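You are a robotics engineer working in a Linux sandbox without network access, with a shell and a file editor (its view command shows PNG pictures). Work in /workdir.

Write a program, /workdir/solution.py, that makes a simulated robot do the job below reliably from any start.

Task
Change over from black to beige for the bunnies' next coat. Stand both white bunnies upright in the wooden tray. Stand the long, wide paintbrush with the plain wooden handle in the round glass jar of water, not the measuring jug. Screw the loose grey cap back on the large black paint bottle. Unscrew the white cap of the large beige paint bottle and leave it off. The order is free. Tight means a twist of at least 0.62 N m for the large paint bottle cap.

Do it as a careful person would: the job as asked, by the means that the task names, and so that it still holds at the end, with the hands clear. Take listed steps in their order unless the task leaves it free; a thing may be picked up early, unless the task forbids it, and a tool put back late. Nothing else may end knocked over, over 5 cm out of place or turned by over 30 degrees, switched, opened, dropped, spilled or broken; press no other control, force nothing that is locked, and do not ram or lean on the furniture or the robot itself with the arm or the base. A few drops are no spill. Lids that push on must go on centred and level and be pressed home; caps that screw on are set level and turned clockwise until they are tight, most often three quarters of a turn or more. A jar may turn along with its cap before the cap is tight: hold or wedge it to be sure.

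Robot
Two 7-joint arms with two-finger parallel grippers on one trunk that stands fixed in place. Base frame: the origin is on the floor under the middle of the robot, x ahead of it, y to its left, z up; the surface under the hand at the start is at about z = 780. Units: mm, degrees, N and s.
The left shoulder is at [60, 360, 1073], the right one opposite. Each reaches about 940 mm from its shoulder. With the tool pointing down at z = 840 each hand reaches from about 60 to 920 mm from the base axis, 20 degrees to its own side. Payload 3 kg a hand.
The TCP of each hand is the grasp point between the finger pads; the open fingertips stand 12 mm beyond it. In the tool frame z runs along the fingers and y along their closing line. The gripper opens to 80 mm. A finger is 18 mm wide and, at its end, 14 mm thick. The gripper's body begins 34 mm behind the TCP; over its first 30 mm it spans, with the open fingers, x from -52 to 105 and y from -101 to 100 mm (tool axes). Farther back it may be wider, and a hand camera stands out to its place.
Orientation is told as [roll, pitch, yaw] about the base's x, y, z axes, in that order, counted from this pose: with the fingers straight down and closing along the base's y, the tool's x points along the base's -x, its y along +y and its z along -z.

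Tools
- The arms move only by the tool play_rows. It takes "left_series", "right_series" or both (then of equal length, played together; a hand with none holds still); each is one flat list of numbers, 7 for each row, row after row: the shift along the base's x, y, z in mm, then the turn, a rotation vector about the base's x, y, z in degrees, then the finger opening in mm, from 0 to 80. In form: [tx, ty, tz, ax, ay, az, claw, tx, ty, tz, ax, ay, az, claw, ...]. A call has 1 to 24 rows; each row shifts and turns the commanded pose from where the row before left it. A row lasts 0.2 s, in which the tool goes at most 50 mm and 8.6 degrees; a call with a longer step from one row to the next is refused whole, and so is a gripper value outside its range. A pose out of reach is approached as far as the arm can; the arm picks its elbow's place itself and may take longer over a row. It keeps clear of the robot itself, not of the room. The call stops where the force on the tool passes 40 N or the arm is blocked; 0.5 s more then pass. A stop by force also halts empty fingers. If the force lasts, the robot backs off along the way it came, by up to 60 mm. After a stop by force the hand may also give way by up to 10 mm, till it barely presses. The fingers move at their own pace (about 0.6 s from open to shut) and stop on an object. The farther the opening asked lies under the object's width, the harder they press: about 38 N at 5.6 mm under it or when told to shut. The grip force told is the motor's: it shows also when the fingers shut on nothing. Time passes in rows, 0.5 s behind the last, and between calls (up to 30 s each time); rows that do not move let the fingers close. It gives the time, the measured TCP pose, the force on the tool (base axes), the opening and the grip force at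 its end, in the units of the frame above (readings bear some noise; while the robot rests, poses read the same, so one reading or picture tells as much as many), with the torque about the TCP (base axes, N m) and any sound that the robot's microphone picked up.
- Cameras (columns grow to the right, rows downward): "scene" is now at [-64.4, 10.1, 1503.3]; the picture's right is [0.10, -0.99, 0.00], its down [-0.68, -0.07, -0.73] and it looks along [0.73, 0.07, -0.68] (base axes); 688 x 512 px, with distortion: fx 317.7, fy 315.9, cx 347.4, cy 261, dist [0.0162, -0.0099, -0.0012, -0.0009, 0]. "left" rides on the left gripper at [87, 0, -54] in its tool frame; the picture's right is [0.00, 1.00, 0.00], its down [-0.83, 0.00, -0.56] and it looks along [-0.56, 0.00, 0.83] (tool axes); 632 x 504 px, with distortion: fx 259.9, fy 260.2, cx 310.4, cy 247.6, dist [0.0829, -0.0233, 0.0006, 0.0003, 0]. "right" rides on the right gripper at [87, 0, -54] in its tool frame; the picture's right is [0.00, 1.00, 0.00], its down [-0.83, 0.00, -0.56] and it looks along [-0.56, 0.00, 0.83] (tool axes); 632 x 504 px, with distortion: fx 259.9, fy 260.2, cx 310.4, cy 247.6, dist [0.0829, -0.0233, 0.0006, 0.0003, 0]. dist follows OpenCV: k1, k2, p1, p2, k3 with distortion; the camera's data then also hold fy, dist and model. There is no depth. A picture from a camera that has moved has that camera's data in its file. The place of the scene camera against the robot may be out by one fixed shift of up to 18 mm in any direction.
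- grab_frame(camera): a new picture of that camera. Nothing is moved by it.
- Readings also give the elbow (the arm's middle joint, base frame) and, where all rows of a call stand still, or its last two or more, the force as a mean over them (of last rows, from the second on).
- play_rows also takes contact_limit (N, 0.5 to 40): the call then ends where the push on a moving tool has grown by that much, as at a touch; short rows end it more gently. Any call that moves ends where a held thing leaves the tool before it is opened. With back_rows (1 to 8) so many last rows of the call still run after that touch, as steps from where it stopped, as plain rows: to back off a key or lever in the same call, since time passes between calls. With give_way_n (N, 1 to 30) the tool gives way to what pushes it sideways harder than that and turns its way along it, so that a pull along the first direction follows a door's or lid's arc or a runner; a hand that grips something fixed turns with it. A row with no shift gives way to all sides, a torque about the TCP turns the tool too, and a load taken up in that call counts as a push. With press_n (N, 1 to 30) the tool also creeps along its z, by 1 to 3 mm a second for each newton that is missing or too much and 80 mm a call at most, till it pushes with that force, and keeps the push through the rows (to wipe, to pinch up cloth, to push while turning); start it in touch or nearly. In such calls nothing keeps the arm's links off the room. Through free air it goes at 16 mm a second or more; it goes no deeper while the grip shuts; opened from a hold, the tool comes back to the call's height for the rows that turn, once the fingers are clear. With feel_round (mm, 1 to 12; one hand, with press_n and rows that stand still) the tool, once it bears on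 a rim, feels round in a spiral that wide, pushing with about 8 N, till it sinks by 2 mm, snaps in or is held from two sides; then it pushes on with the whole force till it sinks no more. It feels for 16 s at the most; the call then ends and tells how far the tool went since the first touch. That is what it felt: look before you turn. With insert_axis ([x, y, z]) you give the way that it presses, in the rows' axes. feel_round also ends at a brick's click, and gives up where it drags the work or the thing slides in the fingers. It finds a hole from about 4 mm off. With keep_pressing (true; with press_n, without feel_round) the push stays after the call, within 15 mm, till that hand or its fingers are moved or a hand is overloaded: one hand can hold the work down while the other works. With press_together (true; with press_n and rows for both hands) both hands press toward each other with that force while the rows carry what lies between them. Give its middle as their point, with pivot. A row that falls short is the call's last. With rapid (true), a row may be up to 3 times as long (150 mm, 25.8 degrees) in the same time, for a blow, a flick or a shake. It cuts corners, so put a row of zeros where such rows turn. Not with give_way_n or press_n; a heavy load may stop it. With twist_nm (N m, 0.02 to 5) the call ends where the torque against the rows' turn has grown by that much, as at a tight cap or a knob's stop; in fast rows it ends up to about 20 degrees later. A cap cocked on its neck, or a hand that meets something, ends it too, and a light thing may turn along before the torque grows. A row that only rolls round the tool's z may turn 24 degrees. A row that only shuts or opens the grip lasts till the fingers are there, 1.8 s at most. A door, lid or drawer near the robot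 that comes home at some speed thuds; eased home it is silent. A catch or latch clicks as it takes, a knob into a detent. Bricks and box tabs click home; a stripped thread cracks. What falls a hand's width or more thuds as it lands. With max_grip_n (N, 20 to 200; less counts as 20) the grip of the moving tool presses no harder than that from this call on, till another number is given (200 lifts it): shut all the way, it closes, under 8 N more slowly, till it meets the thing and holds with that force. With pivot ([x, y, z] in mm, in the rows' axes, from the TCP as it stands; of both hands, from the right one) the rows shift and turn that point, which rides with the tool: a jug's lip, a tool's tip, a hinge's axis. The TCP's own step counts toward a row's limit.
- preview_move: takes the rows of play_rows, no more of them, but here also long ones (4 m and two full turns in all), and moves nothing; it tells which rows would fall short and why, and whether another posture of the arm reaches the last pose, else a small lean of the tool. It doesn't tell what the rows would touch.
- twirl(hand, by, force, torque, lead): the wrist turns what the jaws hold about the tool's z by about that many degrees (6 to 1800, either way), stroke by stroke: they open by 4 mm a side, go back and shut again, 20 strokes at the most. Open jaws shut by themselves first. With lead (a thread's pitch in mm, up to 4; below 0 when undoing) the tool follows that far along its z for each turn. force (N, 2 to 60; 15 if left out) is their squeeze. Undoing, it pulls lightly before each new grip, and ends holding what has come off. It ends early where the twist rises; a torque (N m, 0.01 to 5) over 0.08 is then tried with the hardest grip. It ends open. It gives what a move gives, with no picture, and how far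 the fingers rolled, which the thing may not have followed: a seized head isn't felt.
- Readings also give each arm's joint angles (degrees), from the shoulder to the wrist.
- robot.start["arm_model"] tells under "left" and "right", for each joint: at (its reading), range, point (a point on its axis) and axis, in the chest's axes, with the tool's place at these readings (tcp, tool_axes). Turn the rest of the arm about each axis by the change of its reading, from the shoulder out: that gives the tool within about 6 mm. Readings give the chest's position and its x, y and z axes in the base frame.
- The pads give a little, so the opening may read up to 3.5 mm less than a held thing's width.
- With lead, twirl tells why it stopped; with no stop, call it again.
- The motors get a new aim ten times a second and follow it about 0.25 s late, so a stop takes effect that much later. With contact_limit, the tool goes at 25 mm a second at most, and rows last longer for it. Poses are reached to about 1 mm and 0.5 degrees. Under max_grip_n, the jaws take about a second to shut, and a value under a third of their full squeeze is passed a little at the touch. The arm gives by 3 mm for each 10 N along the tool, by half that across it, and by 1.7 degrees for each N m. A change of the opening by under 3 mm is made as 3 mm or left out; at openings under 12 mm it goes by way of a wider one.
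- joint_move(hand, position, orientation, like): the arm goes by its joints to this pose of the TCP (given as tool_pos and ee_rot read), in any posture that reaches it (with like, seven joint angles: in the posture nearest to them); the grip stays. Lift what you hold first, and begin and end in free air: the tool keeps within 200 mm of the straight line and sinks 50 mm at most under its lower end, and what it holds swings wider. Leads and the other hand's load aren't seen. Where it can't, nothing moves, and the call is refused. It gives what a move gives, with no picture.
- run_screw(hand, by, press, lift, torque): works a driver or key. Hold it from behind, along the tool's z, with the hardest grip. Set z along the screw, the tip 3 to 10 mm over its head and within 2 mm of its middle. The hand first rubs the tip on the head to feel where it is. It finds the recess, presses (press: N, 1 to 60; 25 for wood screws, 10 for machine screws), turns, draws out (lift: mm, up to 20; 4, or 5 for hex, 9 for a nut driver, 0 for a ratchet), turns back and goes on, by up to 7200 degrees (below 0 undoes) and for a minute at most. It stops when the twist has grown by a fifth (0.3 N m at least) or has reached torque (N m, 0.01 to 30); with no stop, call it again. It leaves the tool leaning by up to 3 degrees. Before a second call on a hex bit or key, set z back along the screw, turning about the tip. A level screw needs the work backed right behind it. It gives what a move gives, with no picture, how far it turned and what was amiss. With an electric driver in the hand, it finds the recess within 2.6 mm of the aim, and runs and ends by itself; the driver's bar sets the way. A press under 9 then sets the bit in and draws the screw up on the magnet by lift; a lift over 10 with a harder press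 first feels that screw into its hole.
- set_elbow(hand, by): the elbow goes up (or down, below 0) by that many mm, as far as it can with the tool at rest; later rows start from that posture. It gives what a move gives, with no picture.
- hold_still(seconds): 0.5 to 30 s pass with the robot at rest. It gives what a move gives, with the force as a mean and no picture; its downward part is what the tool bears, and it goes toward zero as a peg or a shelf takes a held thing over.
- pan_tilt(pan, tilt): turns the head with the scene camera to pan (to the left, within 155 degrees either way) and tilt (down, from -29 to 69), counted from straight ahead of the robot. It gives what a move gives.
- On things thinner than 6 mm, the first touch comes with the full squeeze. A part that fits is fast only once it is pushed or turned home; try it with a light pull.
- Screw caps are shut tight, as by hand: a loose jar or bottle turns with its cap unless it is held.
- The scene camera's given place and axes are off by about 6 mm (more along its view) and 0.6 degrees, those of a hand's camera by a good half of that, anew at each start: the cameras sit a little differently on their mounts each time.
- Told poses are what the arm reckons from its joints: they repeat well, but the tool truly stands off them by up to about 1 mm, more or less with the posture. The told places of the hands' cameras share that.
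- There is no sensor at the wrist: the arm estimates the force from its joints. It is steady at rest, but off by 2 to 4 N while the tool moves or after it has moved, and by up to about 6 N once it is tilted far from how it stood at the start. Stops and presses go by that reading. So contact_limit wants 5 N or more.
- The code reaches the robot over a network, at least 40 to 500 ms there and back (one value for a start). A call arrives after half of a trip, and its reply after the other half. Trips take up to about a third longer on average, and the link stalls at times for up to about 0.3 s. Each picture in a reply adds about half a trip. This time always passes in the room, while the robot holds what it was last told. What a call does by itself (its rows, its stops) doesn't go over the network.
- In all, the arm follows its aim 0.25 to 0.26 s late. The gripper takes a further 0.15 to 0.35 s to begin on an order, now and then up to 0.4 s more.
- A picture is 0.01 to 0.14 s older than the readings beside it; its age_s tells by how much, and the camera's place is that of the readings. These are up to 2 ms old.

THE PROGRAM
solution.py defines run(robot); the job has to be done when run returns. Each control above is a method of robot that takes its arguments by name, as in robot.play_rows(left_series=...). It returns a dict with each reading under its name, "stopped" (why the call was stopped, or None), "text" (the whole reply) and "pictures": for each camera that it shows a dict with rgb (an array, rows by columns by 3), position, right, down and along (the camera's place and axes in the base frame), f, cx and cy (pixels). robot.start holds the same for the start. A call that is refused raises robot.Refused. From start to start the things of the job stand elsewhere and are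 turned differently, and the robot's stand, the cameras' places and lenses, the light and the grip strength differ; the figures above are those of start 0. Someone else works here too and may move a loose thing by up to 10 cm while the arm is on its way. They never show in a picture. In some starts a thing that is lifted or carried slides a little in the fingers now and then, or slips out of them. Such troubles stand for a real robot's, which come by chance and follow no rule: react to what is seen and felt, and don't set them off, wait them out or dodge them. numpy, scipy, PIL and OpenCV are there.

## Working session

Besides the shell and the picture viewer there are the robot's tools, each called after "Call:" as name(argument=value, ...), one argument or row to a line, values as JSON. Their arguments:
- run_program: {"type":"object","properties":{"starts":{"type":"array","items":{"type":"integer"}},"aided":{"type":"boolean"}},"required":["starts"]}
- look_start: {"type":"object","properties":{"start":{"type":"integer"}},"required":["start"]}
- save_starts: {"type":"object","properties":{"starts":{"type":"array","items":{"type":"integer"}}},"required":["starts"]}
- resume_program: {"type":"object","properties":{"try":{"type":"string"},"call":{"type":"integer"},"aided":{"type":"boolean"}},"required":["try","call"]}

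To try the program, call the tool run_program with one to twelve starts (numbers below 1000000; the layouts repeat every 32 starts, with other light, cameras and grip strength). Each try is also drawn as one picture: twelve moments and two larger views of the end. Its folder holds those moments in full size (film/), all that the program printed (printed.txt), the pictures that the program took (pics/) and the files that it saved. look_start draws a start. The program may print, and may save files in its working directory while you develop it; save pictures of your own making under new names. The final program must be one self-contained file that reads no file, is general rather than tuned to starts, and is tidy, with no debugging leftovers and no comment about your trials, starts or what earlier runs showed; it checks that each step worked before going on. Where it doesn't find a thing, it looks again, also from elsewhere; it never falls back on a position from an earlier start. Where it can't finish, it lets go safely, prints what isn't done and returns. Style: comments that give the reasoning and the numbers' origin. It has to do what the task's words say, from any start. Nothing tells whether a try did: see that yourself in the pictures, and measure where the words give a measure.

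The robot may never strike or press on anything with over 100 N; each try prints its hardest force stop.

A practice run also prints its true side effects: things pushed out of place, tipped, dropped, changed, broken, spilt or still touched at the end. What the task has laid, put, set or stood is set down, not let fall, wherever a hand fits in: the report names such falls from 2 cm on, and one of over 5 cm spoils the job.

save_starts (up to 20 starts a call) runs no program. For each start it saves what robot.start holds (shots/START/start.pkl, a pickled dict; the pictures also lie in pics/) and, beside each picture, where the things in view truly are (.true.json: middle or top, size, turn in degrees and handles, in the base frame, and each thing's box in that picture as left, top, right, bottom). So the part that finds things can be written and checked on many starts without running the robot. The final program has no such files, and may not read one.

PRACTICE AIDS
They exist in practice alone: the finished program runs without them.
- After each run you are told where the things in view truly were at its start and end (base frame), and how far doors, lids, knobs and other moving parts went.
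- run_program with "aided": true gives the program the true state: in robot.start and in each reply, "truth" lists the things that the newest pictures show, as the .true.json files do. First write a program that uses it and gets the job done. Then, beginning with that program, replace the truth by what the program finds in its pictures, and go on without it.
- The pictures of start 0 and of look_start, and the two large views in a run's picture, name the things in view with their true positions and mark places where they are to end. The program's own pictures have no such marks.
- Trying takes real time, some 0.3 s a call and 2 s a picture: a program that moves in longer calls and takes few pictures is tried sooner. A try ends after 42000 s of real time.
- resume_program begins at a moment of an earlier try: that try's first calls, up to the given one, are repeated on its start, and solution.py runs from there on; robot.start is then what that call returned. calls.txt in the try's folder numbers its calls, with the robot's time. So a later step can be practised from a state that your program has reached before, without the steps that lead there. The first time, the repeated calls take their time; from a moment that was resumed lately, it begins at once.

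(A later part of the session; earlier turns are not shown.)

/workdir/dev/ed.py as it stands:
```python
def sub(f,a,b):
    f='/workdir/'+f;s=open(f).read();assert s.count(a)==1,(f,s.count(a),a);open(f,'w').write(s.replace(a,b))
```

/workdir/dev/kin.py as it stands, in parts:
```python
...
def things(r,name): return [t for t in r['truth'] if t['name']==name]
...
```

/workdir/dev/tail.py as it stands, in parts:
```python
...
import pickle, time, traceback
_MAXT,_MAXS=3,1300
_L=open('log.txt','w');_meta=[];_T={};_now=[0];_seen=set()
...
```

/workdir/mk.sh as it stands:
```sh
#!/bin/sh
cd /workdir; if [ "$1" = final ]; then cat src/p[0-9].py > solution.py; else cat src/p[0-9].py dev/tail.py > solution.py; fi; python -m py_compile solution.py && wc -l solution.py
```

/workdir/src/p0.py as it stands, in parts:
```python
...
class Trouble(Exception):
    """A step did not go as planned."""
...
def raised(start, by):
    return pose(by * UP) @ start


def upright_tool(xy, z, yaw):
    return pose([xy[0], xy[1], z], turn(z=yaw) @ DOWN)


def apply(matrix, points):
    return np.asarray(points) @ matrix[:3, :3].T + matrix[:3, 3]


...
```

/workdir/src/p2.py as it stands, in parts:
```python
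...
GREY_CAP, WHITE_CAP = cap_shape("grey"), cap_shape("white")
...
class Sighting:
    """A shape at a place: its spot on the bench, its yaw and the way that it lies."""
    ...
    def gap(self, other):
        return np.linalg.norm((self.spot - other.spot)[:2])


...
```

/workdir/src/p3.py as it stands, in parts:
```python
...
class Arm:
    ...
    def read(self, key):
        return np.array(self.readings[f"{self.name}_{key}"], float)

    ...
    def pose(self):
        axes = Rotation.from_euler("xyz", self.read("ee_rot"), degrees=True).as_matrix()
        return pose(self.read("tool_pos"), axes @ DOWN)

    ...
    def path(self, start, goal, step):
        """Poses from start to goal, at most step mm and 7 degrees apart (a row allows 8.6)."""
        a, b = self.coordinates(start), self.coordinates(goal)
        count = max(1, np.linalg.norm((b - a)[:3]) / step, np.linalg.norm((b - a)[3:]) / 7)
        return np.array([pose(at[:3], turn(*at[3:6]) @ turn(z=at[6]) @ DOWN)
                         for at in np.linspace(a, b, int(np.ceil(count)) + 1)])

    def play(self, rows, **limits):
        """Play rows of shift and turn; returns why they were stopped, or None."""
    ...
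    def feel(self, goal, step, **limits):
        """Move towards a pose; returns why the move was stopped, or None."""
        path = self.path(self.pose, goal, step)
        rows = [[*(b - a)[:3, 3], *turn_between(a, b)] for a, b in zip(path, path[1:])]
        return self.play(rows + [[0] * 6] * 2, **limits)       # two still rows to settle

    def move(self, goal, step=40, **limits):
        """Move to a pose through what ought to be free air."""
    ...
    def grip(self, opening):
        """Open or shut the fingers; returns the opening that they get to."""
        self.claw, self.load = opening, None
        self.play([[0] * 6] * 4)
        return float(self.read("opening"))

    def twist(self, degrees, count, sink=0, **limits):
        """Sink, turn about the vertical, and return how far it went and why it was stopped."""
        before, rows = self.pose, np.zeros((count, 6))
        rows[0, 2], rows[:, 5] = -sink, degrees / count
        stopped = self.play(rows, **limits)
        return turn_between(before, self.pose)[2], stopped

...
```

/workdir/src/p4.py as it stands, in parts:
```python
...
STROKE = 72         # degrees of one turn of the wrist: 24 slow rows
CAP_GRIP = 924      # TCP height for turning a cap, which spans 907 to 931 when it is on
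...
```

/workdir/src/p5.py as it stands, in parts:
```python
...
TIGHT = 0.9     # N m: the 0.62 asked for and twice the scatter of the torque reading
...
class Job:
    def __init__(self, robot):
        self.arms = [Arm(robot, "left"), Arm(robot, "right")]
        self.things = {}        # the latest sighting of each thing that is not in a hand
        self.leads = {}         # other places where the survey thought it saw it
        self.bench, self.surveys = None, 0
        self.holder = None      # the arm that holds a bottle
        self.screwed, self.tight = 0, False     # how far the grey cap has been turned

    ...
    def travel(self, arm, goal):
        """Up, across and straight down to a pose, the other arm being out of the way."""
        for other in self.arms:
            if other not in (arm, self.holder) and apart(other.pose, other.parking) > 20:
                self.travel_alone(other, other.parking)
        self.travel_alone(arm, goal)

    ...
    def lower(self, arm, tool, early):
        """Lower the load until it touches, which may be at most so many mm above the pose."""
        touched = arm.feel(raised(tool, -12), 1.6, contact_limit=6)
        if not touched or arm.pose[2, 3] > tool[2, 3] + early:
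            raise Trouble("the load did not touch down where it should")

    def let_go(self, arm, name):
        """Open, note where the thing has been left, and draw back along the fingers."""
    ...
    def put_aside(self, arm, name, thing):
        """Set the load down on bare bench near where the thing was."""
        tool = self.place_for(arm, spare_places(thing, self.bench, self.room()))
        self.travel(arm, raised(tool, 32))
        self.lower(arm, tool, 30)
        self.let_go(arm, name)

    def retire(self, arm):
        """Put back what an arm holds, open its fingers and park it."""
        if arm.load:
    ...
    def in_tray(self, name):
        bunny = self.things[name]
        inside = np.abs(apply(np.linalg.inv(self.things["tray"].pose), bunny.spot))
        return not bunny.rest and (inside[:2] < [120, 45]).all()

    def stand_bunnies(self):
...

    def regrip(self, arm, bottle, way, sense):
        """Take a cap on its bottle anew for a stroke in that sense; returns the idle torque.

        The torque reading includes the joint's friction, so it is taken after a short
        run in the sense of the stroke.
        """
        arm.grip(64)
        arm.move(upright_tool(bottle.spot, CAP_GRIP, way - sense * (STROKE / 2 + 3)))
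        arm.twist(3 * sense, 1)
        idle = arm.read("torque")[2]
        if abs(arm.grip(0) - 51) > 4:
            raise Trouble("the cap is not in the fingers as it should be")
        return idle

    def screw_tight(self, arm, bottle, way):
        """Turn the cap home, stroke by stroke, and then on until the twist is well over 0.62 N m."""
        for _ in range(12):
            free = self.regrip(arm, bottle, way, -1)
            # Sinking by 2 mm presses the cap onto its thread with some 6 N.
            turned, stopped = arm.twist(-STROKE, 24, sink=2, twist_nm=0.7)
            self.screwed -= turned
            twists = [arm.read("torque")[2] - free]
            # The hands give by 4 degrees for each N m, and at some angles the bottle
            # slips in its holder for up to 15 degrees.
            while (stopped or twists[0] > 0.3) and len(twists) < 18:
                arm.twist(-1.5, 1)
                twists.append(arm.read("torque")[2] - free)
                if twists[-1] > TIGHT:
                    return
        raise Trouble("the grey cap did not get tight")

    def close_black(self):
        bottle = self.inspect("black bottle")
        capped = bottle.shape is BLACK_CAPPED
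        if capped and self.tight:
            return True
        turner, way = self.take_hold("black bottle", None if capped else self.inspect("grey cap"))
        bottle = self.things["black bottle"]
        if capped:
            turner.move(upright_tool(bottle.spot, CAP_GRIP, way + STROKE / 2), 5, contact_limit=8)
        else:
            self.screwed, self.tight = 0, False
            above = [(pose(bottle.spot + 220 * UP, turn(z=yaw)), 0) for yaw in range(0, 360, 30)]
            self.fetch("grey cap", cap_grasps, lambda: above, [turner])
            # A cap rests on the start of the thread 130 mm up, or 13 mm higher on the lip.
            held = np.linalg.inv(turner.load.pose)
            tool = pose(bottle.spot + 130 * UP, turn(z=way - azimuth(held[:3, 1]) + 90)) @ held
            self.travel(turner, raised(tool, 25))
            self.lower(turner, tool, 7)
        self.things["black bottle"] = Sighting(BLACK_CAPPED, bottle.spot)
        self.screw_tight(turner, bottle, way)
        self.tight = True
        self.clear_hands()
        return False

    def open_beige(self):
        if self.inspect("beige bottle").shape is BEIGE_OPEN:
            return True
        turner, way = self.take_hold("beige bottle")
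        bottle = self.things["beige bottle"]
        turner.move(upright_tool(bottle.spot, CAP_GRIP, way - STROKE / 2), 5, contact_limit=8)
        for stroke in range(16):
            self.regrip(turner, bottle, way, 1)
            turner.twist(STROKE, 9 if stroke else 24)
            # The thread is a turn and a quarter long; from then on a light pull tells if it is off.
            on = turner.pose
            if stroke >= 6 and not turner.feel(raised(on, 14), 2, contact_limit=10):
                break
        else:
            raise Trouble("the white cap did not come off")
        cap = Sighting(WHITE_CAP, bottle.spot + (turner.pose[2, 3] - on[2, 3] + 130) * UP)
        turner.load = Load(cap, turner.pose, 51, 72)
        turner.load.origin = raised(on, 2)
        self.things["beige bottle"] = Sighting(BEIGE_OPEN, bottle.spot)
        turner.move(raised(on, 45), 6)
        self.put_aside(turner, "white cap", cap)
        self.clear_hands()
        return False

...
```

```bash
cd /workdir; grep -E "##|TROUBLE|held|twist -(72|1.5)" $(ls -d runs/* | tail -1)/log.txt | cut -c1-250
```

```text
  99.6 held BLACK_OPEN(578 -98 780 y0 r0 c0.61 e1.27) err 0.8 0.0 90.0 q 18 38 14 108 99 50 -145 ik 8 41 27 107 94 44 -146
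 139.7 ## touch 1.2 0 0 cap [578.0, -98.0, 922.0] tilt 0 yaw 72.0 tcp -0.2 0.6 925.8 F 1.0 -1.0 -2.2 op 51.1
 148.5 ## touch 1.2 90 0 cap [577.0, -99.0, 922.0] tilt 1 yaw 73.0 tcp -1.0 0.3 926.6 F 0.3 0.8 -0.8 op 51.1
 155.1 ## touch 1.2 180 0 cap [577.0, -100.0, 935.0] tilt 1 yaw 73.0 tcp -0.4 -1.2 940.0 F -0.5 -0.9 0.7 op 51.1
 160.2    stop right 577.3 -96.8 926.5 -0.2 0.4 0.0 89.8 | stopped in row 5 (right hand): it sank and bears again, or is held from two sides; the commanded pose is now the measured one
 160.2 ##     stopped in row 5 (right hand): it sank and bears again, or is held from two sides; the commanded pose is now the measured one
 160.2 ##   felt cap [577.0, -98.0, 922.0] tilt 0 yaw 73.0 tcp -0.5 1.2 926.5 F -0.4 -1.6 -1.8 op 51.1
 166.8 ## touch 1.2 270 0 cap [579.0, -99.0, 935.0] tilt 0 yaw 73.0 tcp 1.8 0.3 939.7 F -1.2 -1.0 -1.2 op 51.1
 173.2    stop right 577.4 -95.7 926.5 0.2 0.1 -0.0 90.3 | stopped in row 5 (right hand): it sank and bears again, or is held from two sides; the commanded pose is now the measured one
 173.2 ##     stopped in row 5 (right hand): it sank and bears again, or is held from two sides; the commanded pose is now the measured one
 173.2 ##   felt cap [577.0, -97.0, 922.0] tilt 0 yaw 75.0 tcp -0.4 2.3 926.5 F -0.4 -1.1 -1.3 op 51.1
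 181.1 ## touch 2.5 0 0 cap [578.0, -97.0, 922.0] tilt 1 yaw 75.0 tcp 0.2 1.6 927.1 F -0.4 -0.4 -5.4 op 51.1
 187.9 ## touch 2.5 90 0 cap [575.0, -99.0, 935.0] tilt 1 yaw 76.0 tcp -2.5 -0.1 940.2 F -1.4 -1.7 -2.7 op 51.1
 195.4    stop right 577.4 -96.5 927.3 -0.0 0.1 0.0 90.1 | stopped in row 5 (right hand): it sank and bears again, or is held from two sides; the commanded pose is now the measured one
 195.4 ##     stopped in row 5 (right hand): it sank and bears again, or is held from two sides; the commanded pose is now the measured one
 195.4 ##   felt cap [577.0, -98.0, 922.0] tilt 0 yaw 76.0 tcp -0.4 1.5 927.3 F -1.3 -2.5 -0.2 op 51.0
 202.0 ## touch 2.5 180 0 cap [577.0, -102.0, 935.0] tilt 0 yaw 76.0 tcp -0.1 -2.6 940.3 F -1.2 -0.5 -1.0 op 51.0
 209.7    stop right 577.4 -96.4 927.4 -0.1 0.2 0.0 90.1 | stopped in row 5 (right hand): it sank and bears again, or is held from two sides; the commanded pose is now the measured one
 209.7 ##     stopped in row 5 (right hand): it sank and bears again, or is held from two sides; the commanded pose is now the measured one
 209.7 ##   felt cap [577.0, -98.0, 922.0] tilt 0 yaw 76.0 tcp -0.4 1.6 927.4 F -0.8 -0.7 -2.1 op 51.0
 216.3 ## touch 2.5 270 0 cap [581.0, -100.0, 935.0] tilt 0 yaw 76.0 tcp 2.9 -0.4 940.3 F -1.7 -2.0 -0.5 op 51.0
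 222.7    stop right 578.1 -95.7 927.4 -0.2 0.4 0.0 90.2 | stopped in row 5 (right hand): it sank and bears again, or is held from two sides; the commanded pose is now the measured one
 222.7 ##     stopped in row 5 (right hand): it sank and bears again, or is held from two sides; the commanded pose is now the measured one
 222.7 ##   felt cap [578.0, -97.0, 922.0] tilt 1 yaw 76.0 tcp 0.4 2.3 927.4 F -0.2 -0.6 -1.4 op 51.0
 229.3 ## touch 4 90 0 cap [574.0, -99.0, 935.0] tilt 0 yaw 76.0 tcp -3.5 0.5 940.6 F 0.2 0.5 -1.1 op 51.0
 237.9    stop right 578.2 -96.0 927.4 0.0 0.2 -0.0 89.3 | stopped in row 5 (right hand): it sank and bears again, or is held from two sides; the commanded pose is now the measured one
 237.9 ##     stopped in row 5 (right hand): it sank and bears again, or is held from two sides; the commanded pose is now the measured one
 237.9 ##   felt cap [578.0, -97.0, 922.0] tilt 0 yaw 76.0 tcp 0.5 2.0 927.4 F -1.0 -1.7 -0.7 op 51.0
 244.5 ## touch 5 180 0 cap [577.0, -104.0, 935.0] tilt 0 yaw 77.0 tcp -0.1 -5.0 940.2 F -2.5 0.5 -0.1 op 51.0
 253.9 ##     
 253.9 ##   felt cap [571.0, -97.0, 935.0] tilt 0 yaw 77.0 tcp -7.1 2.3 940.4 F -2.7 -6.5 7.9 op 51.0
 259.8 ## touch 0 0 3 cap [578.0, -99.0, 936.0] tilt 3 yaw 77.0 tcp -0.0 0.5 941.1 F -2.8 -0.6 -0.7 op 51.0
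 269.5    stop right 578.3 -95.7 927.2 -2.9 0.0 0.0 89.7 | stopped in row 5 (right hand): it sank and bears again, or is held from two sides; the commanded pose is now the measured one
 269.5 ##     stopped in row 5 (right hand): it sank and bears again, or is held from two sides; the commanded pose is now the measured one
 269.5 ##   felt cap [578.0, -97.0, 922.0] tilt 0 yaw 77.0 tcp 0.5 2.3 927.2 F -0.9 -1.0 -1.0 op 51.0
 271.6 ##   open cap [578.0, -97.0, 922.0] tilt 0 yaw 77.0 tcp 0.5 2.4 927.2 F -1.0 -1.4 -1.6 op 64.0
 277.8 ##   regrip cap [578.0, -97.0, 922.0] tilt 0 yaw 77.0 tcp 0.4 0.3 923.5 F -2.0 -0.3 -1.5 op 50.7
 285.1 ## touch 0 0 -5 cap [578.0, -97.0, 937.0] tilt 5 yaw 80.0 tcp -0.0 -0.4 938.3 F -1.7 -0.8 -1.2 op 50.7
 299.0    stop right 577.9 -98.1 926.0 4.9 -1.0 0.0 88.8 | stopped in row 5 (right hand): it sank and bears again, or is held from two sides; the commanded pose is now the measured one
 299.0 ##     stopped in row 5 (right hand): it sank and bears again, or is held from two sides; the commanded pose is now the measured one
 299.0 ##   felt cap [578.0, -97.0, 925.0] tilt 6 yaw 79.0 tcp 0.1 -0.1 926.0 F -0.6 -2.8 -4.6 op 50.7
 301.0 ##   open cap [578.0, -96.0, 922.0] tilt 0 yaw 80.0 tcp 0.2 0.0 927.3 F -2.2 -1.6 -3.3 op 63.7
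 307.2 ##   regrip cap [578.0, -96.0, 922.0] tilt 0 yaw 80.0 tcp 0.2 0.0 923.5 F -1.8 -2.5 -2.2 op 50.8
 314.1 ## touch 2 90 8 cap [576.0, -96.0, 938.0] tilt 8 yaw 83.0 tcp -1.5 -0.2 939.4 F -1.1 -2.0 -0.4 op 50.8
 322.7    stop right 578.6 -96.4 925.9 -6.9 0.2 0.0 90.0 | stopped in row 5 (right hand): it sank and bears again, or is held from two sides; the commanded pose is now the measured one
 322.7 ##     stopped in row 5 (right hand): it sank and bears again, or is held from two sides; the commanded pose is now the measured one
 322.7 ##   felt cap [578.0, -95.0, 924.0] tilt 7 yaw 83.0 tcp 0.9 1.6 925.9 F -0.9 -0.6 -0.2 op 50.8
 324.9 ##   open cap [578.0, -95.0, 922.0] tilt 1 yaw 82.0 tcp 0.9 1.5 925.9 F -0.8 -0.5 -1.1 op 63.8
 330.8 ##   regrip cap [578.0, -95.0, 922.0] tilt 1 yaw 82.0 tcp -0.4 -0.4 923.9 F -1.4 -1.0 -3.4 op 51.0
 339.8 ## last cap [578.0, -95.0, 922.0] tilt 1 yaw 85.0 tcp -0.1 -0.4 923.9 F -1.7 -1.2 -2.3 op 51.0
 352.6   twist -72 -72.0 T -0.17 other -0.17 F -3.7 -2.4 2.2 z 923.7
 368.3   twist -72 -72.0 T -0.01 other -0.1 F -3.1 1.4 0.0 z 923.7
 369.1   twist -1.5 -1.7 T -0.03 other -0.14 F -4.2 0.5 2.5 z 923.7
 370.1   twist -1.5 -1.5 T -0.11 other -0.13 F -0.1 3.7 -1.1 z 923.6
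 371.0   twist -1.5 -1.5 T -0.2 other -0.07 F -2.8 1.8 0.5 z 923.6
 371.9   twist -1.5 -1.2 T -0.14 other 0.04 F -2.3 2.3 -1.3 z 923.6
 372.8   twist -1.5 -1.7 T -0.1 other -0.03 F -2.2 3.0 -0.1 z 923.5
 373.7   twist -1.5 -1.3 T -0.13 other -0.09 F -3.5 1.0 1.0 z 923.6
 374.6   twist -1.5 -1.4 T -0.1 other -0.11 F -3.4 1.6 0.4 z 923.5
 375.5   twist -1.5 -1.7 T -0.17 other -0.04 F -2.7 2.7 -0.1 z 923.5
 376.4   twist -1.5 -1.3 T -0.07 other -0.03 F -4.7 1.5 0.8 z 923.5
 377.3   twist -1.5 -1.6 T -0.08 other -0.03 F -3.9 1.1 2.9 z 923.5
 378.2   twist -1.5 -1.5 T 0.05 other -0.1 F -5.4 0.0 4.3 z 923.5
 379.1   twist -1.5 -1.1 T 0.27 other -0.24 F -4.3 0.1 3.0 z 923.5
 380.1   twist -1.5 -1.4 T 0.47 other -0.44 F -4.7 0.4 4.2 z 923.5
 381.0   twist -1.5 -1.0 T 0.59 other -0.56 F -4.6 0.5 3.5 z 923.5
 381.0 ## end cap [578.0, -97.0, 921.0] tilt 0 yaw -79.0 tcp -1.1 0.0 923.5 F -4.6 0.5 3.5 op 51.0
```

```bash
cd /workdir && grep -h "twist -3" runs/018*/log.txt | cut -c1-60; python - <<'EOF'
import sys;sys.path.insert(0,'dev')
from ed import sub
s=open('src/p5.py').read()
a=s.index('    def regrip(');b=s.index('    def close_black(')
s=s[:a]+'''    def regrip(self, arm, bottle, way, sense):
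        """Take a cap on its bottle anew for a stroke in that sense; returns the idle torque.

        The torque reading includes the joint's friction, so it is taken after a short
        run in the sense of the stroke. The fingers stay within 40 degrees of square
        to the holding hand; at about 50 they would meet it.
        """
        arm.grip(64)
        arm.move(upright_tool(bottle.spot, CAP_GRIP, way - sense * (STROKE / 2 + 3)))
        arm.twist(6 * sense, 2)
        idle = arm.read("torque")[2]
        if abs(arm.grip(0) - 51) > 4:
            raise Trouble("the cap is not in the fingers as it should be")
        return idle

    def screw_tight(self, arm, bottle, way):
        """Turn the cap until it resists, then from a fresh grip in small steps until it is tight."""
        idles, resists = [], False
        for _ in range(16):
            idles.append(self.regrip(arm, bottle, way, -1))
            if not resists:
                # Sinking by 2 mm presses the cap onto its thread with some 6 N.
                turned, resists = arm.twist(-STROKE, 24, sink=2, twist_nm=0.6)
                self.screwed -= turned
                continue
            # The hands give by 4 degrees for each N m, and at some angles the bottle
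            # slips in its holder for up to 15 degrees.
            for step in range(16):
                self.screwed -= arm.twist(-1.5, 1, sink=0 if step else 4)[0]
                if arm.read("torque")[2] - np.median(idles) > TIGHT:
                    if self.screwed > 250:      # the thread takes nearly a full turn
                        return
                    self.unscrew(arm, bottle, way, self.screwed + STROKE)   # cocked: let it drop level
                    self.screwed = 0
                    break
            resists = False
        raise Trouble("the grey cap did not get tight")

    def unscrew(self, arm, bottle, way, degrees):
        """Turn a cap back by at least so much, slowly in the stroke that loosens it."""
        for stroke in range(int(np.ceil(degrees / STROKE))):
            self.regrip(arm, bottle, way, 1)
            arm.twist(STROKE, 9 if stroke else 24)

'''+s[b:]
a=s.index('        for stroke in range(16):\n            self.regrip(turner');b=s.index('        cap = Sighting(WHITE_CAP')
s=s[:a]+'''        # The thread is a turn and a quarter long; from then on a light pull tells if it is off.
        for degrees in (500, 140, 140, 280):
            self.unscrew(turner, bottle, way, degrees)
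            on = turner.pose
            if not turner.feel(raised(on, 14), 2, contact_limit=10):
                break
        else:
            raise Trouble("the white cap did not come off")
'''+s[b:]
open('src/p5.py','w').write(s)
sub('src/p5.py','''            self.travel(turner, raised(tool, 25))
            self.lower(turner, tool, 7)
''','''            self.travel(turner, raised(tool, 32))
            self.lower(turner, tool, 22)
            if turner.pose[2, 3] > tool[2, 3] + 5:      # it has only 1.5 mm of play
                turner.play([[0] * 6] * 5, press_n=10, feel_round=5)
            if turner.pose[2, 3] > tool[2, 3] + 8:
                raise Trouble("the grey cap did not go onto the neck")
''')
sub('src/p5.py','''        bunny = self.things[name]
        inside = np.abs(apply(np.linalg.inv(self.things["tray"].pose), bunny.spot))
        return not bunny.rest and (inside[:2] < [120, 45]).all()
''','''        """Whether a bunny stands in the tray, and was set there rather than fell there."""
        bunny = self.things[name]
        inside = np.abs(apply(np.linalg.inv(self.things["tray"].pose), bunny.spot))
        return (not bunny.rest and (inside[:2] < [120, 45]).all()
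                and any(bunny.gap(left) < 30 for left in self.set_down))
''')
sub('src/p5.py','''            self.let_go(arm, name)
            self.retire(arm)
''','''            self.let_go(arm, name)
            self.set_down.append(self.things[name])
            self.retire(arm)
''')
sub('src/p5.py','''        self.holder = None      # the arm''','''        self.set_down = []      # where bunnies have been set in the tray
        self.holder = None      # the arm''')
sub('dev/tail.py','_MAXT,_MAXS=3,1300','_MAXT,_MAXS=5,1500')
EOF
cat > dev/sum.sh <<'EOF'
#!/bin/sh
# short summary of runs
for d in "$@"; do echo "== $d $(tail -2 $d/printed.txt | tr '\n' ' ')"; grep -E "TROUBLE|still .* False|wet |held|lowered|grasp -([2-9][0-9]|inf)|sank|leant|hardest" $d/log.txt | sed -e 's/ q .*//' -e 's/; the commanded.*//' | cut -c1-200; grep "twist -1.5" $d/log.txt | awk '{printf "%s ", $6} END {print ""}'; done
EOF
chmod +x dev/sum.sh; ./mk.sh
```

```text
 275.6   twist -3 -2.7 T -0.09 other -0.26 F -2.0 -0.9 -1.9 
 305.0   twist -3 -3.2 T -0.06 other -0.22 F -1.7 -2.7 -2.3 
 328.9   twist -3 -2.9 T -0.15 other -0.07 F -2.4 -1.5 -3.9 
 345.2   twist -3 -2.9 T -0.12 other -0.27 F -1.2 -2.0 -1.2 
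 360.5   twist -3 -2.8 T -0.34 other -0.1 F -2.9 -0.5 -3.0 z
1542 solution.py
```

Call:
run_program(
  starts=[5,32,8,26],
  aided=true,
)

```text
start 5: the program ran to its end; ended at 948 s after 431 calls; force stops 0; side effects: none; picture: runs/019_start5/film.png
truly, at the start (base frame, mm): bunny figurine middle [517.0, 263.0, 810.0], turned -72.0 degrees; wooden tray top [339.0, 423.0, 785.0], turned 103.0 degrees; bunny figurine middle [672.0, 135.0, 792.0], turned -52.0 degrees; wide flat paintbrush middle [535.0, -256.0, 785.0], turned 82.0 degrees; rinse jar middle [302.0, -138.0, 828.0], turned -124.0 degrees; large paint bottle middle [577.0, -48.0, 851.0], turned -113.0 degrees; large paint bottle middle [298.0, -11.0, 851.0], turned 110.0 degrees; paint cup middle [645.0, -195.0, 798.0], turned -90.0 degrees; paint cup middle [625.0, -270.0, 798.0], turned -90.0 degrees; small paint bottle cap middle [810.0, -315.0, 865.0], turned -76.0 degrees; paint cup middle [663.0, -118.0, 798.0], turned -90.0 degrees; small paint bottle cap middle [818.0, -383.0, 865.0], turned -91.0 degrees; small paint bottle middle [810.0, -315.0, 823.0], turned -76.0 degrees; wooden stir stick middle [725.0, -350.0, 781.0], turned -86.0 degrees; banding wheel plate middle [600.0, 495.0, 820.0], turned to 0.0 degrees (shut 0.0, open 360.0); large paint bottle cap middle [420.0, -150.0, 792.0], turned -90.0 degrees
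truly, at the end (base frame, mm): bunny figurine middle [349.0, 362.0, 815.0], turned -9.0 degrees; wooden tray top [339.0, 423.0, 785.0], turned 103.0 degrees; bunny figurine middle [320.0, 480.0, 815.0], turned -159.0 degrees; wide flat paintbrush middle [272.0, -161.0, 892.0], turned 38.0 degrees; rinse jar middle [302.0, -138.0, 828.0], turned -124.0 degrees; large paint bottle middle [577.0, -48.0, 851.0], turned -113.0 degrees; large paint bottle middle [299.0, -11.0, 851.0], turned 111.0 degrees; wooden tray middle [339.0, 423.0, 791.0], turned 103.0 degrees; banding wheel plate middle [600.0, 495.0, 820.0], turned to 0.0 degrees (shut 0.0, open 360.0); banding wheel middle [600.0, 495.0, 797.0], turned -90.0 degrees; cleaning rag middle [583.0, -587.0, 781.0], its own corners [[491.0, -508.0, 781.0], [503.0, -675.0, 781.0], [670.0, -664.0, 783.0], [658.0, -498.0, 781.0]], 100% lying open; fine paintbrush middle [753.0, -529.0, 862.0], turned 153.0 degrees; craft dryer middle [630.0, 694.0, 809.0], turned -135.0 degrees; craft dryer switch middle [671.0, 711.0, 829.0], slid to 0.0 (shut 0.0, open 12.0); small flat paintbrush middle [772.0, -549.0, 866.0], turned -98.0 degrees; paint cup middle [625.0, -270.0, 798.0], turned -90.0 degrees
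truly, parts that move: banding wheel plate turns from 0 (shut) to 360 (open) degrees: 0 at the start, 0 to 0 on the way, 0 at the end; craft dryer switch slides from 0 (shut) to 12 (open) mm: 0 at the start, 0 to 0 on the way, 0 at the end
While standing the bunnies in the tray: the load slipped out of the left hand.
All done.
time 948 cpu 62 pictures 85

start 32: the program ran to its end; ended at 819 s after 353 calls; force stops 0; side effects: none; picture: runs/019_start32/film.png
truly, at the start (base frame, mm): bunny figurine middle [591.0, 127.0, 810.0], turned 90.0 degrees; wooden tray top [360.0, 300.0, 785.0], turned -90.0 degrees; bunny figurine middle [650.0, 68.0, 810.0], turned 91.0 degrees; wide flat paintbrush middle [535.0, -306.0, 785.0], turned 82.0 degrees; rinse jar middle [400.0, -360.0, 828.0], turned -90.0 degrees; large paint bottle middle [577.0, -98.0, 851.0], turned -113.0 degrees; large paint bottle middle [380.0, -10.0, 851.0], turned -90.0 degrees; lower palette sheet middle [627.0, 90.0, 780.0], its own corners [[505.0, 226.0, 783.0], [518.0, -39.0, 781.0], [742.0, -41.0, 780.0], [735.0, 239.0, 786.0]], 100% lying open; upper palette sheet middle [631.0, 83.0, 781.0], its own corners [[504.0, 220.0, 783.0], [535.0, -64.0, 786.0], [749.0, -54.0, 785.0], [734.0, 238.0, 787.0]], 100% lying open; large paint bottle cap middle [380.0, -10.0, 919.0], turned -90.0 degrees; paint cup middle [625.0, -320.0, 798.0], turned -90.0 degrees; paint cup middle [645.0, -245.0, 798.0], turned -90.0 degrees; large paint bottle cap middle [420.0, -200.0, 792.0], turned -90.0 degrees; round wooden base middle [865.0, 270.0, 786.0], turned -40.0 degrees; paint cup middle [663.0, -168.0, 798.0], turned -90.0 degrees; banding wheel plate middle [600.0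, 445.0, 820.0], turned to 0.0 degrees (shut 0.0, open 360.0)
truly, at the end (base frame, mm): bunny figurine middle [351.0, 220.0, 815.0], turned -9.0 degrees; wooden tray top [360.0, 300.0, 785.0], turned -90.0 degrees; bunny figurine middle [356.0, 356.0, 815.0], turned 144.0 degrees; wide flat paintbrush middle [362.0, -360.0, 892.0], turned 0.0 degrees; rinse jar middle [400.0, -360.0, 828.0], turned -90.0 degrees; large paint bottle middle [577.0, -97.0, 851.0], turned -113.0 degrees; large paint bottle middle [379.0, -10.0, 851.0], turned -90.0 degrees; banding wheel plate middle [600.0, 445.0, 820.0], turned to 0.0 degrees (shut 0.0, open 360.0); banding wheel middle [600.0, 445.0, 797.0], turned -90.0 degrees; wooden tray middle [360.0, 300.0, 791.0], turned -90.0 degrees; cleaning rag middle [583.0, -637.0, 781.0], its own corners [[491.0, -558.0, 781.0], [503.0, -725.0, 781.0], [670.0, -714.0, 783.0], [658.0, -548.0, 781.0]], 100% lying open; craft dryer middle [630.0, 644.0, 809.0], turned -135.0 degrees; craft dryer switch middle [671.0, 661.0, 829.0], slid to 0.0 (shut 0.0, open 12.0); paint cup middle [625.0, -320.0, 798.0], turned -90.0 degrees; fine paintbrush middle [753.0, -579.0, 862.0], turned 153.0 degrees; small flat paintbrush middle [772.0, -599.0, 866.0], turned -98.0 degrees
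truly, parts that move: banding wheel plate turns from 0 (shut) to 360 (open) degrees: 0 at the start, 0 to 0 on the way, 0 at the end; craft dryer switch slides from 0 (shut) to 12 (open) mm: 0 at the start, 0 to 0 on the way, 0 at the end
All done.
time 818 cpu 33 pictures 68

start 8: the program ran to its end; ended at 988 s after 509 calls; force stops 0; side effects: none; picture: runs/019_start8/film.png
truly, at the start (base frame, mm): bunny figurine middle [572.0, 118.0, 810.0], turned -178.0 degrees; wooden tray top [384.0, 193.0, 785.0], turned 68.0 degrees; bunny figurine middle [600.0, 54.0, 810.0], turned 11.0 degrees; wide flat paintbrush middle [585.0, -306.0, 785.0], turned 82.0 degrees; rinse jar middle [409.0, -366.0, 828.0], turned 109.0 degrees; large paint bottle middle [627.0, -98.0, 851.0], turned -112.0 degrees; large paint bottle middle [332.0, -181.0, 851.0], turned -104.0 degrees; large paint bottle cap middle [332.0, -181.0, 919.0], turned -104.0 degrees; large paint bottle cap middle [470.0, -200.0, 792.0], turned -90.0 degrees; paint cup middle [675.0, -320.0, 798.0], turned -90.0 degrees; lower palette sheet middle [677.0, 90.0, 780.0], its own corners [[555.0, 226.0, 783.0], [568.0, -39.0, 781.0], [792.0, -41.0, 780.0], [785.0, 240.0, 786.0]], 100% lying open; upper palette sheet middle [681.0, 83.0, 781.0], its own corners [[554.0, 220.0, 783.0], [585.0, -63.0, 787.0], [799.0, -54.0, 786.0], [784.0, 238.0, 787.0]], 100% lying open; paint cup middle [695.0, -245.0, 798.0], turned -90.0 degrees; paint cup middle [713.0, -168.0, 798.0], turned -90.0 degrees; wooden stir stick middle [775.0, -400.0, 781.0], turned -86.0 degrees; small paint bottle cap middle [860.0, -365.0, 865.0], turned -76.0 degrees
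truly, at the end (base frame, mm): bunny figurine middle [357.0, 140.0, 815.0], turned 53.0 degrees; wooden tray top [384.0, 193.0, 785.0], turned 68.0 degrees; bunny figurine middle [402.0, 252.0, 815.0], turned 174.0 degrees; wide flat paintbrush middle [585.0, -306.0, 785.0], turned 82.0 degrees; rinse jar middle [409.0, -366.0, 828.0], turned 109.0 degrees; large paint bottle middle [629.0, -97.0, 851.0], turned -113.0 degrees; large paint bottle middle [332.0, -181.0, 851.0], turned -104.0 degrees; wooden tray middle [384.0, 193.0, 791.0], turned 68.0 degrees; lower palette sheet middle [677.0, 90.0, 780.0], its own corners [[555.0, 226.0, 783.0], [568.0, -39.0, 781.0], [792.0, -41.0, 780.0], [785.0, 239.0, 786.0]], 100% lying open; upper palette sheet middle [681.0, 83.0, 781.0], its own corners [[555.0, 220.0, 783.0], [585.0, -63.0, 786.0], [799.0, -54.0, 786.0], [784.0, 238.0, 787.0]], 100% lying open; large paint bottle cap middle [332.0, -181.0, 919.0], turned -104.0 degrees; large paint bottle cap middle [629.0, -97.0, 919.0], turned -30.0 degrees; banding wheel plate middle [650.0, 445.0, 820.0], turned to 0.0 degrees (shut 0.0, open 360.0); cleaning rag middle [633.0, -637.0, 781.0], its own corners [[541.0, -558.0, 781.0], [553.0, -725.0, 781.0], [720.0, -714.0, 783.0], [708.0, -547.0, 781.0]], 100% lying open; banding wheel middle [650.0, 445.0, 797.0], turned -90.0 degrees; paint cup middle [675.0, -320.0, 798.0], turned -90.0 degrees
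truly, parts that move: banding wheel plate turns from 0 (shut) to 360 (open) degrees: 0 at the start, 0 to 0 on the way, 0 at the end; craft dryer switch slides from 0 (shut) to 12 (open) mm: 0 at the start, 0 to 0 on the way, 0 at the end
While taking the white cap off the beige bottle: the beige bottle is not where it seemed to be.
While taking the white cap off the beige bottle: the beige bottle was not found.
While taking the white cap off the beige bottle: the beige bottle is not where it seemed to be.
While taking the white cap off the beige bottle: the beige bottle is not where it seemed to be.
DEV CAP
time 988 cpu 92 pictures 122

start 26: the program ran to its end; ended at 1041 s after 483 calls; force stops 0; side effects: none; picture: runs/019_start26/film.png
truly, at the start (base frame, mm): bunny figurine middle [707.0, 236.0, 810.0], turned 48.0 degrees; wooden tray top [345.0, 307.0, 785.0], turned 75.0 degrees; bunny figurine middle [644.0, 95.0, 810.0], turned 99.0 degrees; wide flat paintbrush middle [535.0, -206.0, 785.0], turned 82.0 degrees; rinse jar middle [369.0, -355.0, 828.0], turned -34.0 degrees; large paint bottle middle [577.0, 2.0, 851.0], turned -113.0 degrees; large paint bottle middle [258.0, -121.0, 851.0], turned -123.0 degrees; paint cup middle [625.0, -220.0, 798.0], turned -90.0 degrees; paint cup middle [645.0, -145.0, 798.0], turned -90.0 degrees; large paint bottle cap middle [258.0, -121.0, 919.0], turned -123.0 degrees; small paint bottle cap middle [810.0, -265.0, 865.0], turned -76.0 degrees; large paint bottle cap middle [420.0, -100.0, 792.0], turned -90.0 degrees; small paint bottle cap middle [818.0, -333.0, 865.0], turned -91.0 degrees; wooden stir stick middle [725.0, -300.0, 781.0], turned -86.0 degrees; paint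 cup middle [663.0, -68.0, 798.0], turned -90.0 degrees; fine paintbrush middle [753.0, -479.0, 862.0], turned 153.0 degrees
truly, at the end (base frame, mm): bunny figurine middle [326.0, 250.0, 815.0], turned 145.0 degrees; wooden tray top [345.0, 307.0, 785.0], turned 75.0 degrees; bunny figurine middle [357.0, 367.0, 815.0], turned 146.0 degrees; wide flat paintbrush middle [535.0, -206.0, 785.0], turned 82.0 degrees; rinse jar middle [369.0, -355.0, 828.0], turned -34.0 degrees; large paint bottle middle [578.0, 2.0, 851.0], turned -113.0 degrees; large paint bottle middle [258.0, -121.0, 851.0], turned -123.0 degrees; large paint bottle cap middle [258.0, -121.0, 919.0], turned -123.0 degrees; banding wheel plate middle [600.0, 545.0, 820.0], turned to 0.0 degrees (shut 0.0, open 360.0); large paint bottle cap middle [578.0, 2.0, 919.0], turned -7.0 degrees; wooden tray middle [345.0, 307.0, 791.0], turned 75.0 degrees; banding wheel middle [600.0, 545.0, 797.0], turned -90.0 degrees; paint cup middle [625.0, -220.0, 798.0], turned -90.0 degrees; paint cup middle [645.0, -145.0, 798.0], turned -90.0 degrees; paint cup middle [663.0, -68.0, 798.0], turned -90.0 degrees; craft dryer middle [630.0, 744.0, 809.0], turned -135.0 degrees
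truly, parts that move: banding wheel plate turns from 0 (shut) to 360 (open) degrees: 0 at the start, 0 to 0 on the way, 0 at the end; craft dryer switch slides from 0 (shut) to 12 (open) mm: 0 at the start, 0 to 0 on the way, 0 at the end
While taking the white cap off the beige bottle: the beige bottle is not where it seemed to be.
While taking the white cap off the beige bottle: the beige bottle is not where it seemed to be.
While taking the white cap off the beige bottle: the beige bottle is not where it seemed to be.
DEV CAP
time 1039 cpu 75 pictures 107
```

```bash
cd /workdir; dev/sum.sh runs/019*
```

```text
== runs/019_start26 DEV CAP time 1039 cpu 75 pictures 107 
 120.5 lowered 0.6 0.2 -0.3
 129.3 TROUBLE the left hand did not get to its goal: it fell short
 173.6 lowered -0.2 -0.4 -0.4
 257.0 held BLACK_OPEN(577 2 780 y0 r0 c0.75 e1.28) err 0.2 0.2 75.0
 291.2 lowered 0.6 1.2 0.5
 429.9 still beige bottle False
 467.3 still beige bottle False
 503.4 still beige bottle False
 522.7 TROUBLE the beige bottle is not where it seemed to be
 603.9 still beige bottle False
 641.4 still beige bottle False
 677.5 still beige bottle False
 697.0 TROUBLE the beige bottle is not where it seemed to be
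 777.3 still beige bottle False
 813.3 still beige bottle False
 849.3 still beige bottle False
 868.7 TROUBLE the beige bottle is not where it seemed to be
 947.4 still beige bottle False
 983.4 still beige bottle False
1019.5 still beige bottle False
1038.9 TROUBLE the beige bottle is not where it seemed to be
0.46 0.47 0.53 0.57 0.64 0.77 0.84 0.8 0.98 
== runs/019_start32 All done. time 818 cpu 33 pictures 68 
 129.7 lowered 0.5 -0.3 0.0
 187.3 lowered 0.3 -0.1 -0.6
 200.1 TROUBLE the left hand did not get to its goal: it fell short
 267.6 held BLACK_OPEN(578 -98 780 y0 r0 c0.77 e1.21) err 0.5 0.0 75.0
 308.3 lowered 0.0 0.3 0.1
 470.6 held BEIGE_CAPPED(379 -10 780 y0 r0 c0.50 e0.82) err 0.0 0.0 -75.0
 581.7 lowered -0.3 -0.4 0.0
 635.8 grasp -39 ('right', '-25 0 15', 'cost 7')
 646.6 still brush False
 660.9 grasp -39 ('right', '-25 0 15', 'cost 7')
 810.1 wet True WET_BRUSH(400 -360 780 y-0 r0 c0.73 e0.85) err 0.2 0.0
0.3 0.66 0.63 0.69 0.76 0.83 0.86 0.83 0.85 0.93 
== runs/019_start5 All done. time 948 cpu 62 pictures 85 
 104.8 TROUBLE the load slipped out of the left hand
 106.1    stop left 512.8 274.8 878.2 27.5 12.2 -0.0 -66.8 | stopped in row 4 (left hand): the held thing left the tool
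 229.5 still tray False
 256.5 lowered -0.7 0.2 0.5
 269.5 grasp -inf None
 318.9 lowered 0.3 -0.1 -0.2
 373.6 lowered -0.3 -0.0 0.2
 447.3 held BLACK_OPEN(578 -48 780 y0 r0 c0.77 e1.22) err 0.8 -0.2 75.0
 485.3 lowered 0.4 -0.4 0.0
 644.9 held BEIGE_CAPPED(299 -12 780 y0 r0 c0.75 e0.73) err 0.0 0.5 60.0
 750.0 lowered 0.2 1.2 -0.2
 935.9 wet True WET_BRUSH(303 -138 780 y38 r0 c0.69 e1.11) err 1.2 -0.2
0.5 0.73 0.77 0.78 0.9 1.08 
== runs/019_start8 DEV CAP time 988 cpu 92 pictures 122 
  73.4 grasp -24 ('left', '1 0 28', 'cost 20')
 109.3 lowered 0.7 0.4 0.2
 168.5 lowered 0.0 0.1 -0.5
 236.6 held BLACK_OPEN(629 -98 780 y0 r0 c0.73 e1.31) err 1.0 -0.5 75.0
 267.9 lowered -0.2 0.6 -0.1
 399.4 still beige bottle False
 434.8 still beige bottle False
 470.1 still beige bottle False
 488.6 TROUBLE the beige bottle is not where it seemed to be
 578.3 TROUBLE the beige bottle was not found
 649.0 still beige bottle False
 684.1 still beige bottle False
 719.4 still beige bottle False
 738.1 TROUBLE the beige bottle is not where it seemed to be
 808.6 still beige bottle False
 843.7 still beige bottle False
 879.0 still beige bottle False
 897.5 TROUBLE the beige bottle is not where it seemed to be
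 987.6 TROUBLE the beige bottle was not found
0.33 0.6 0.66 0.73 0.79 0.87 
```

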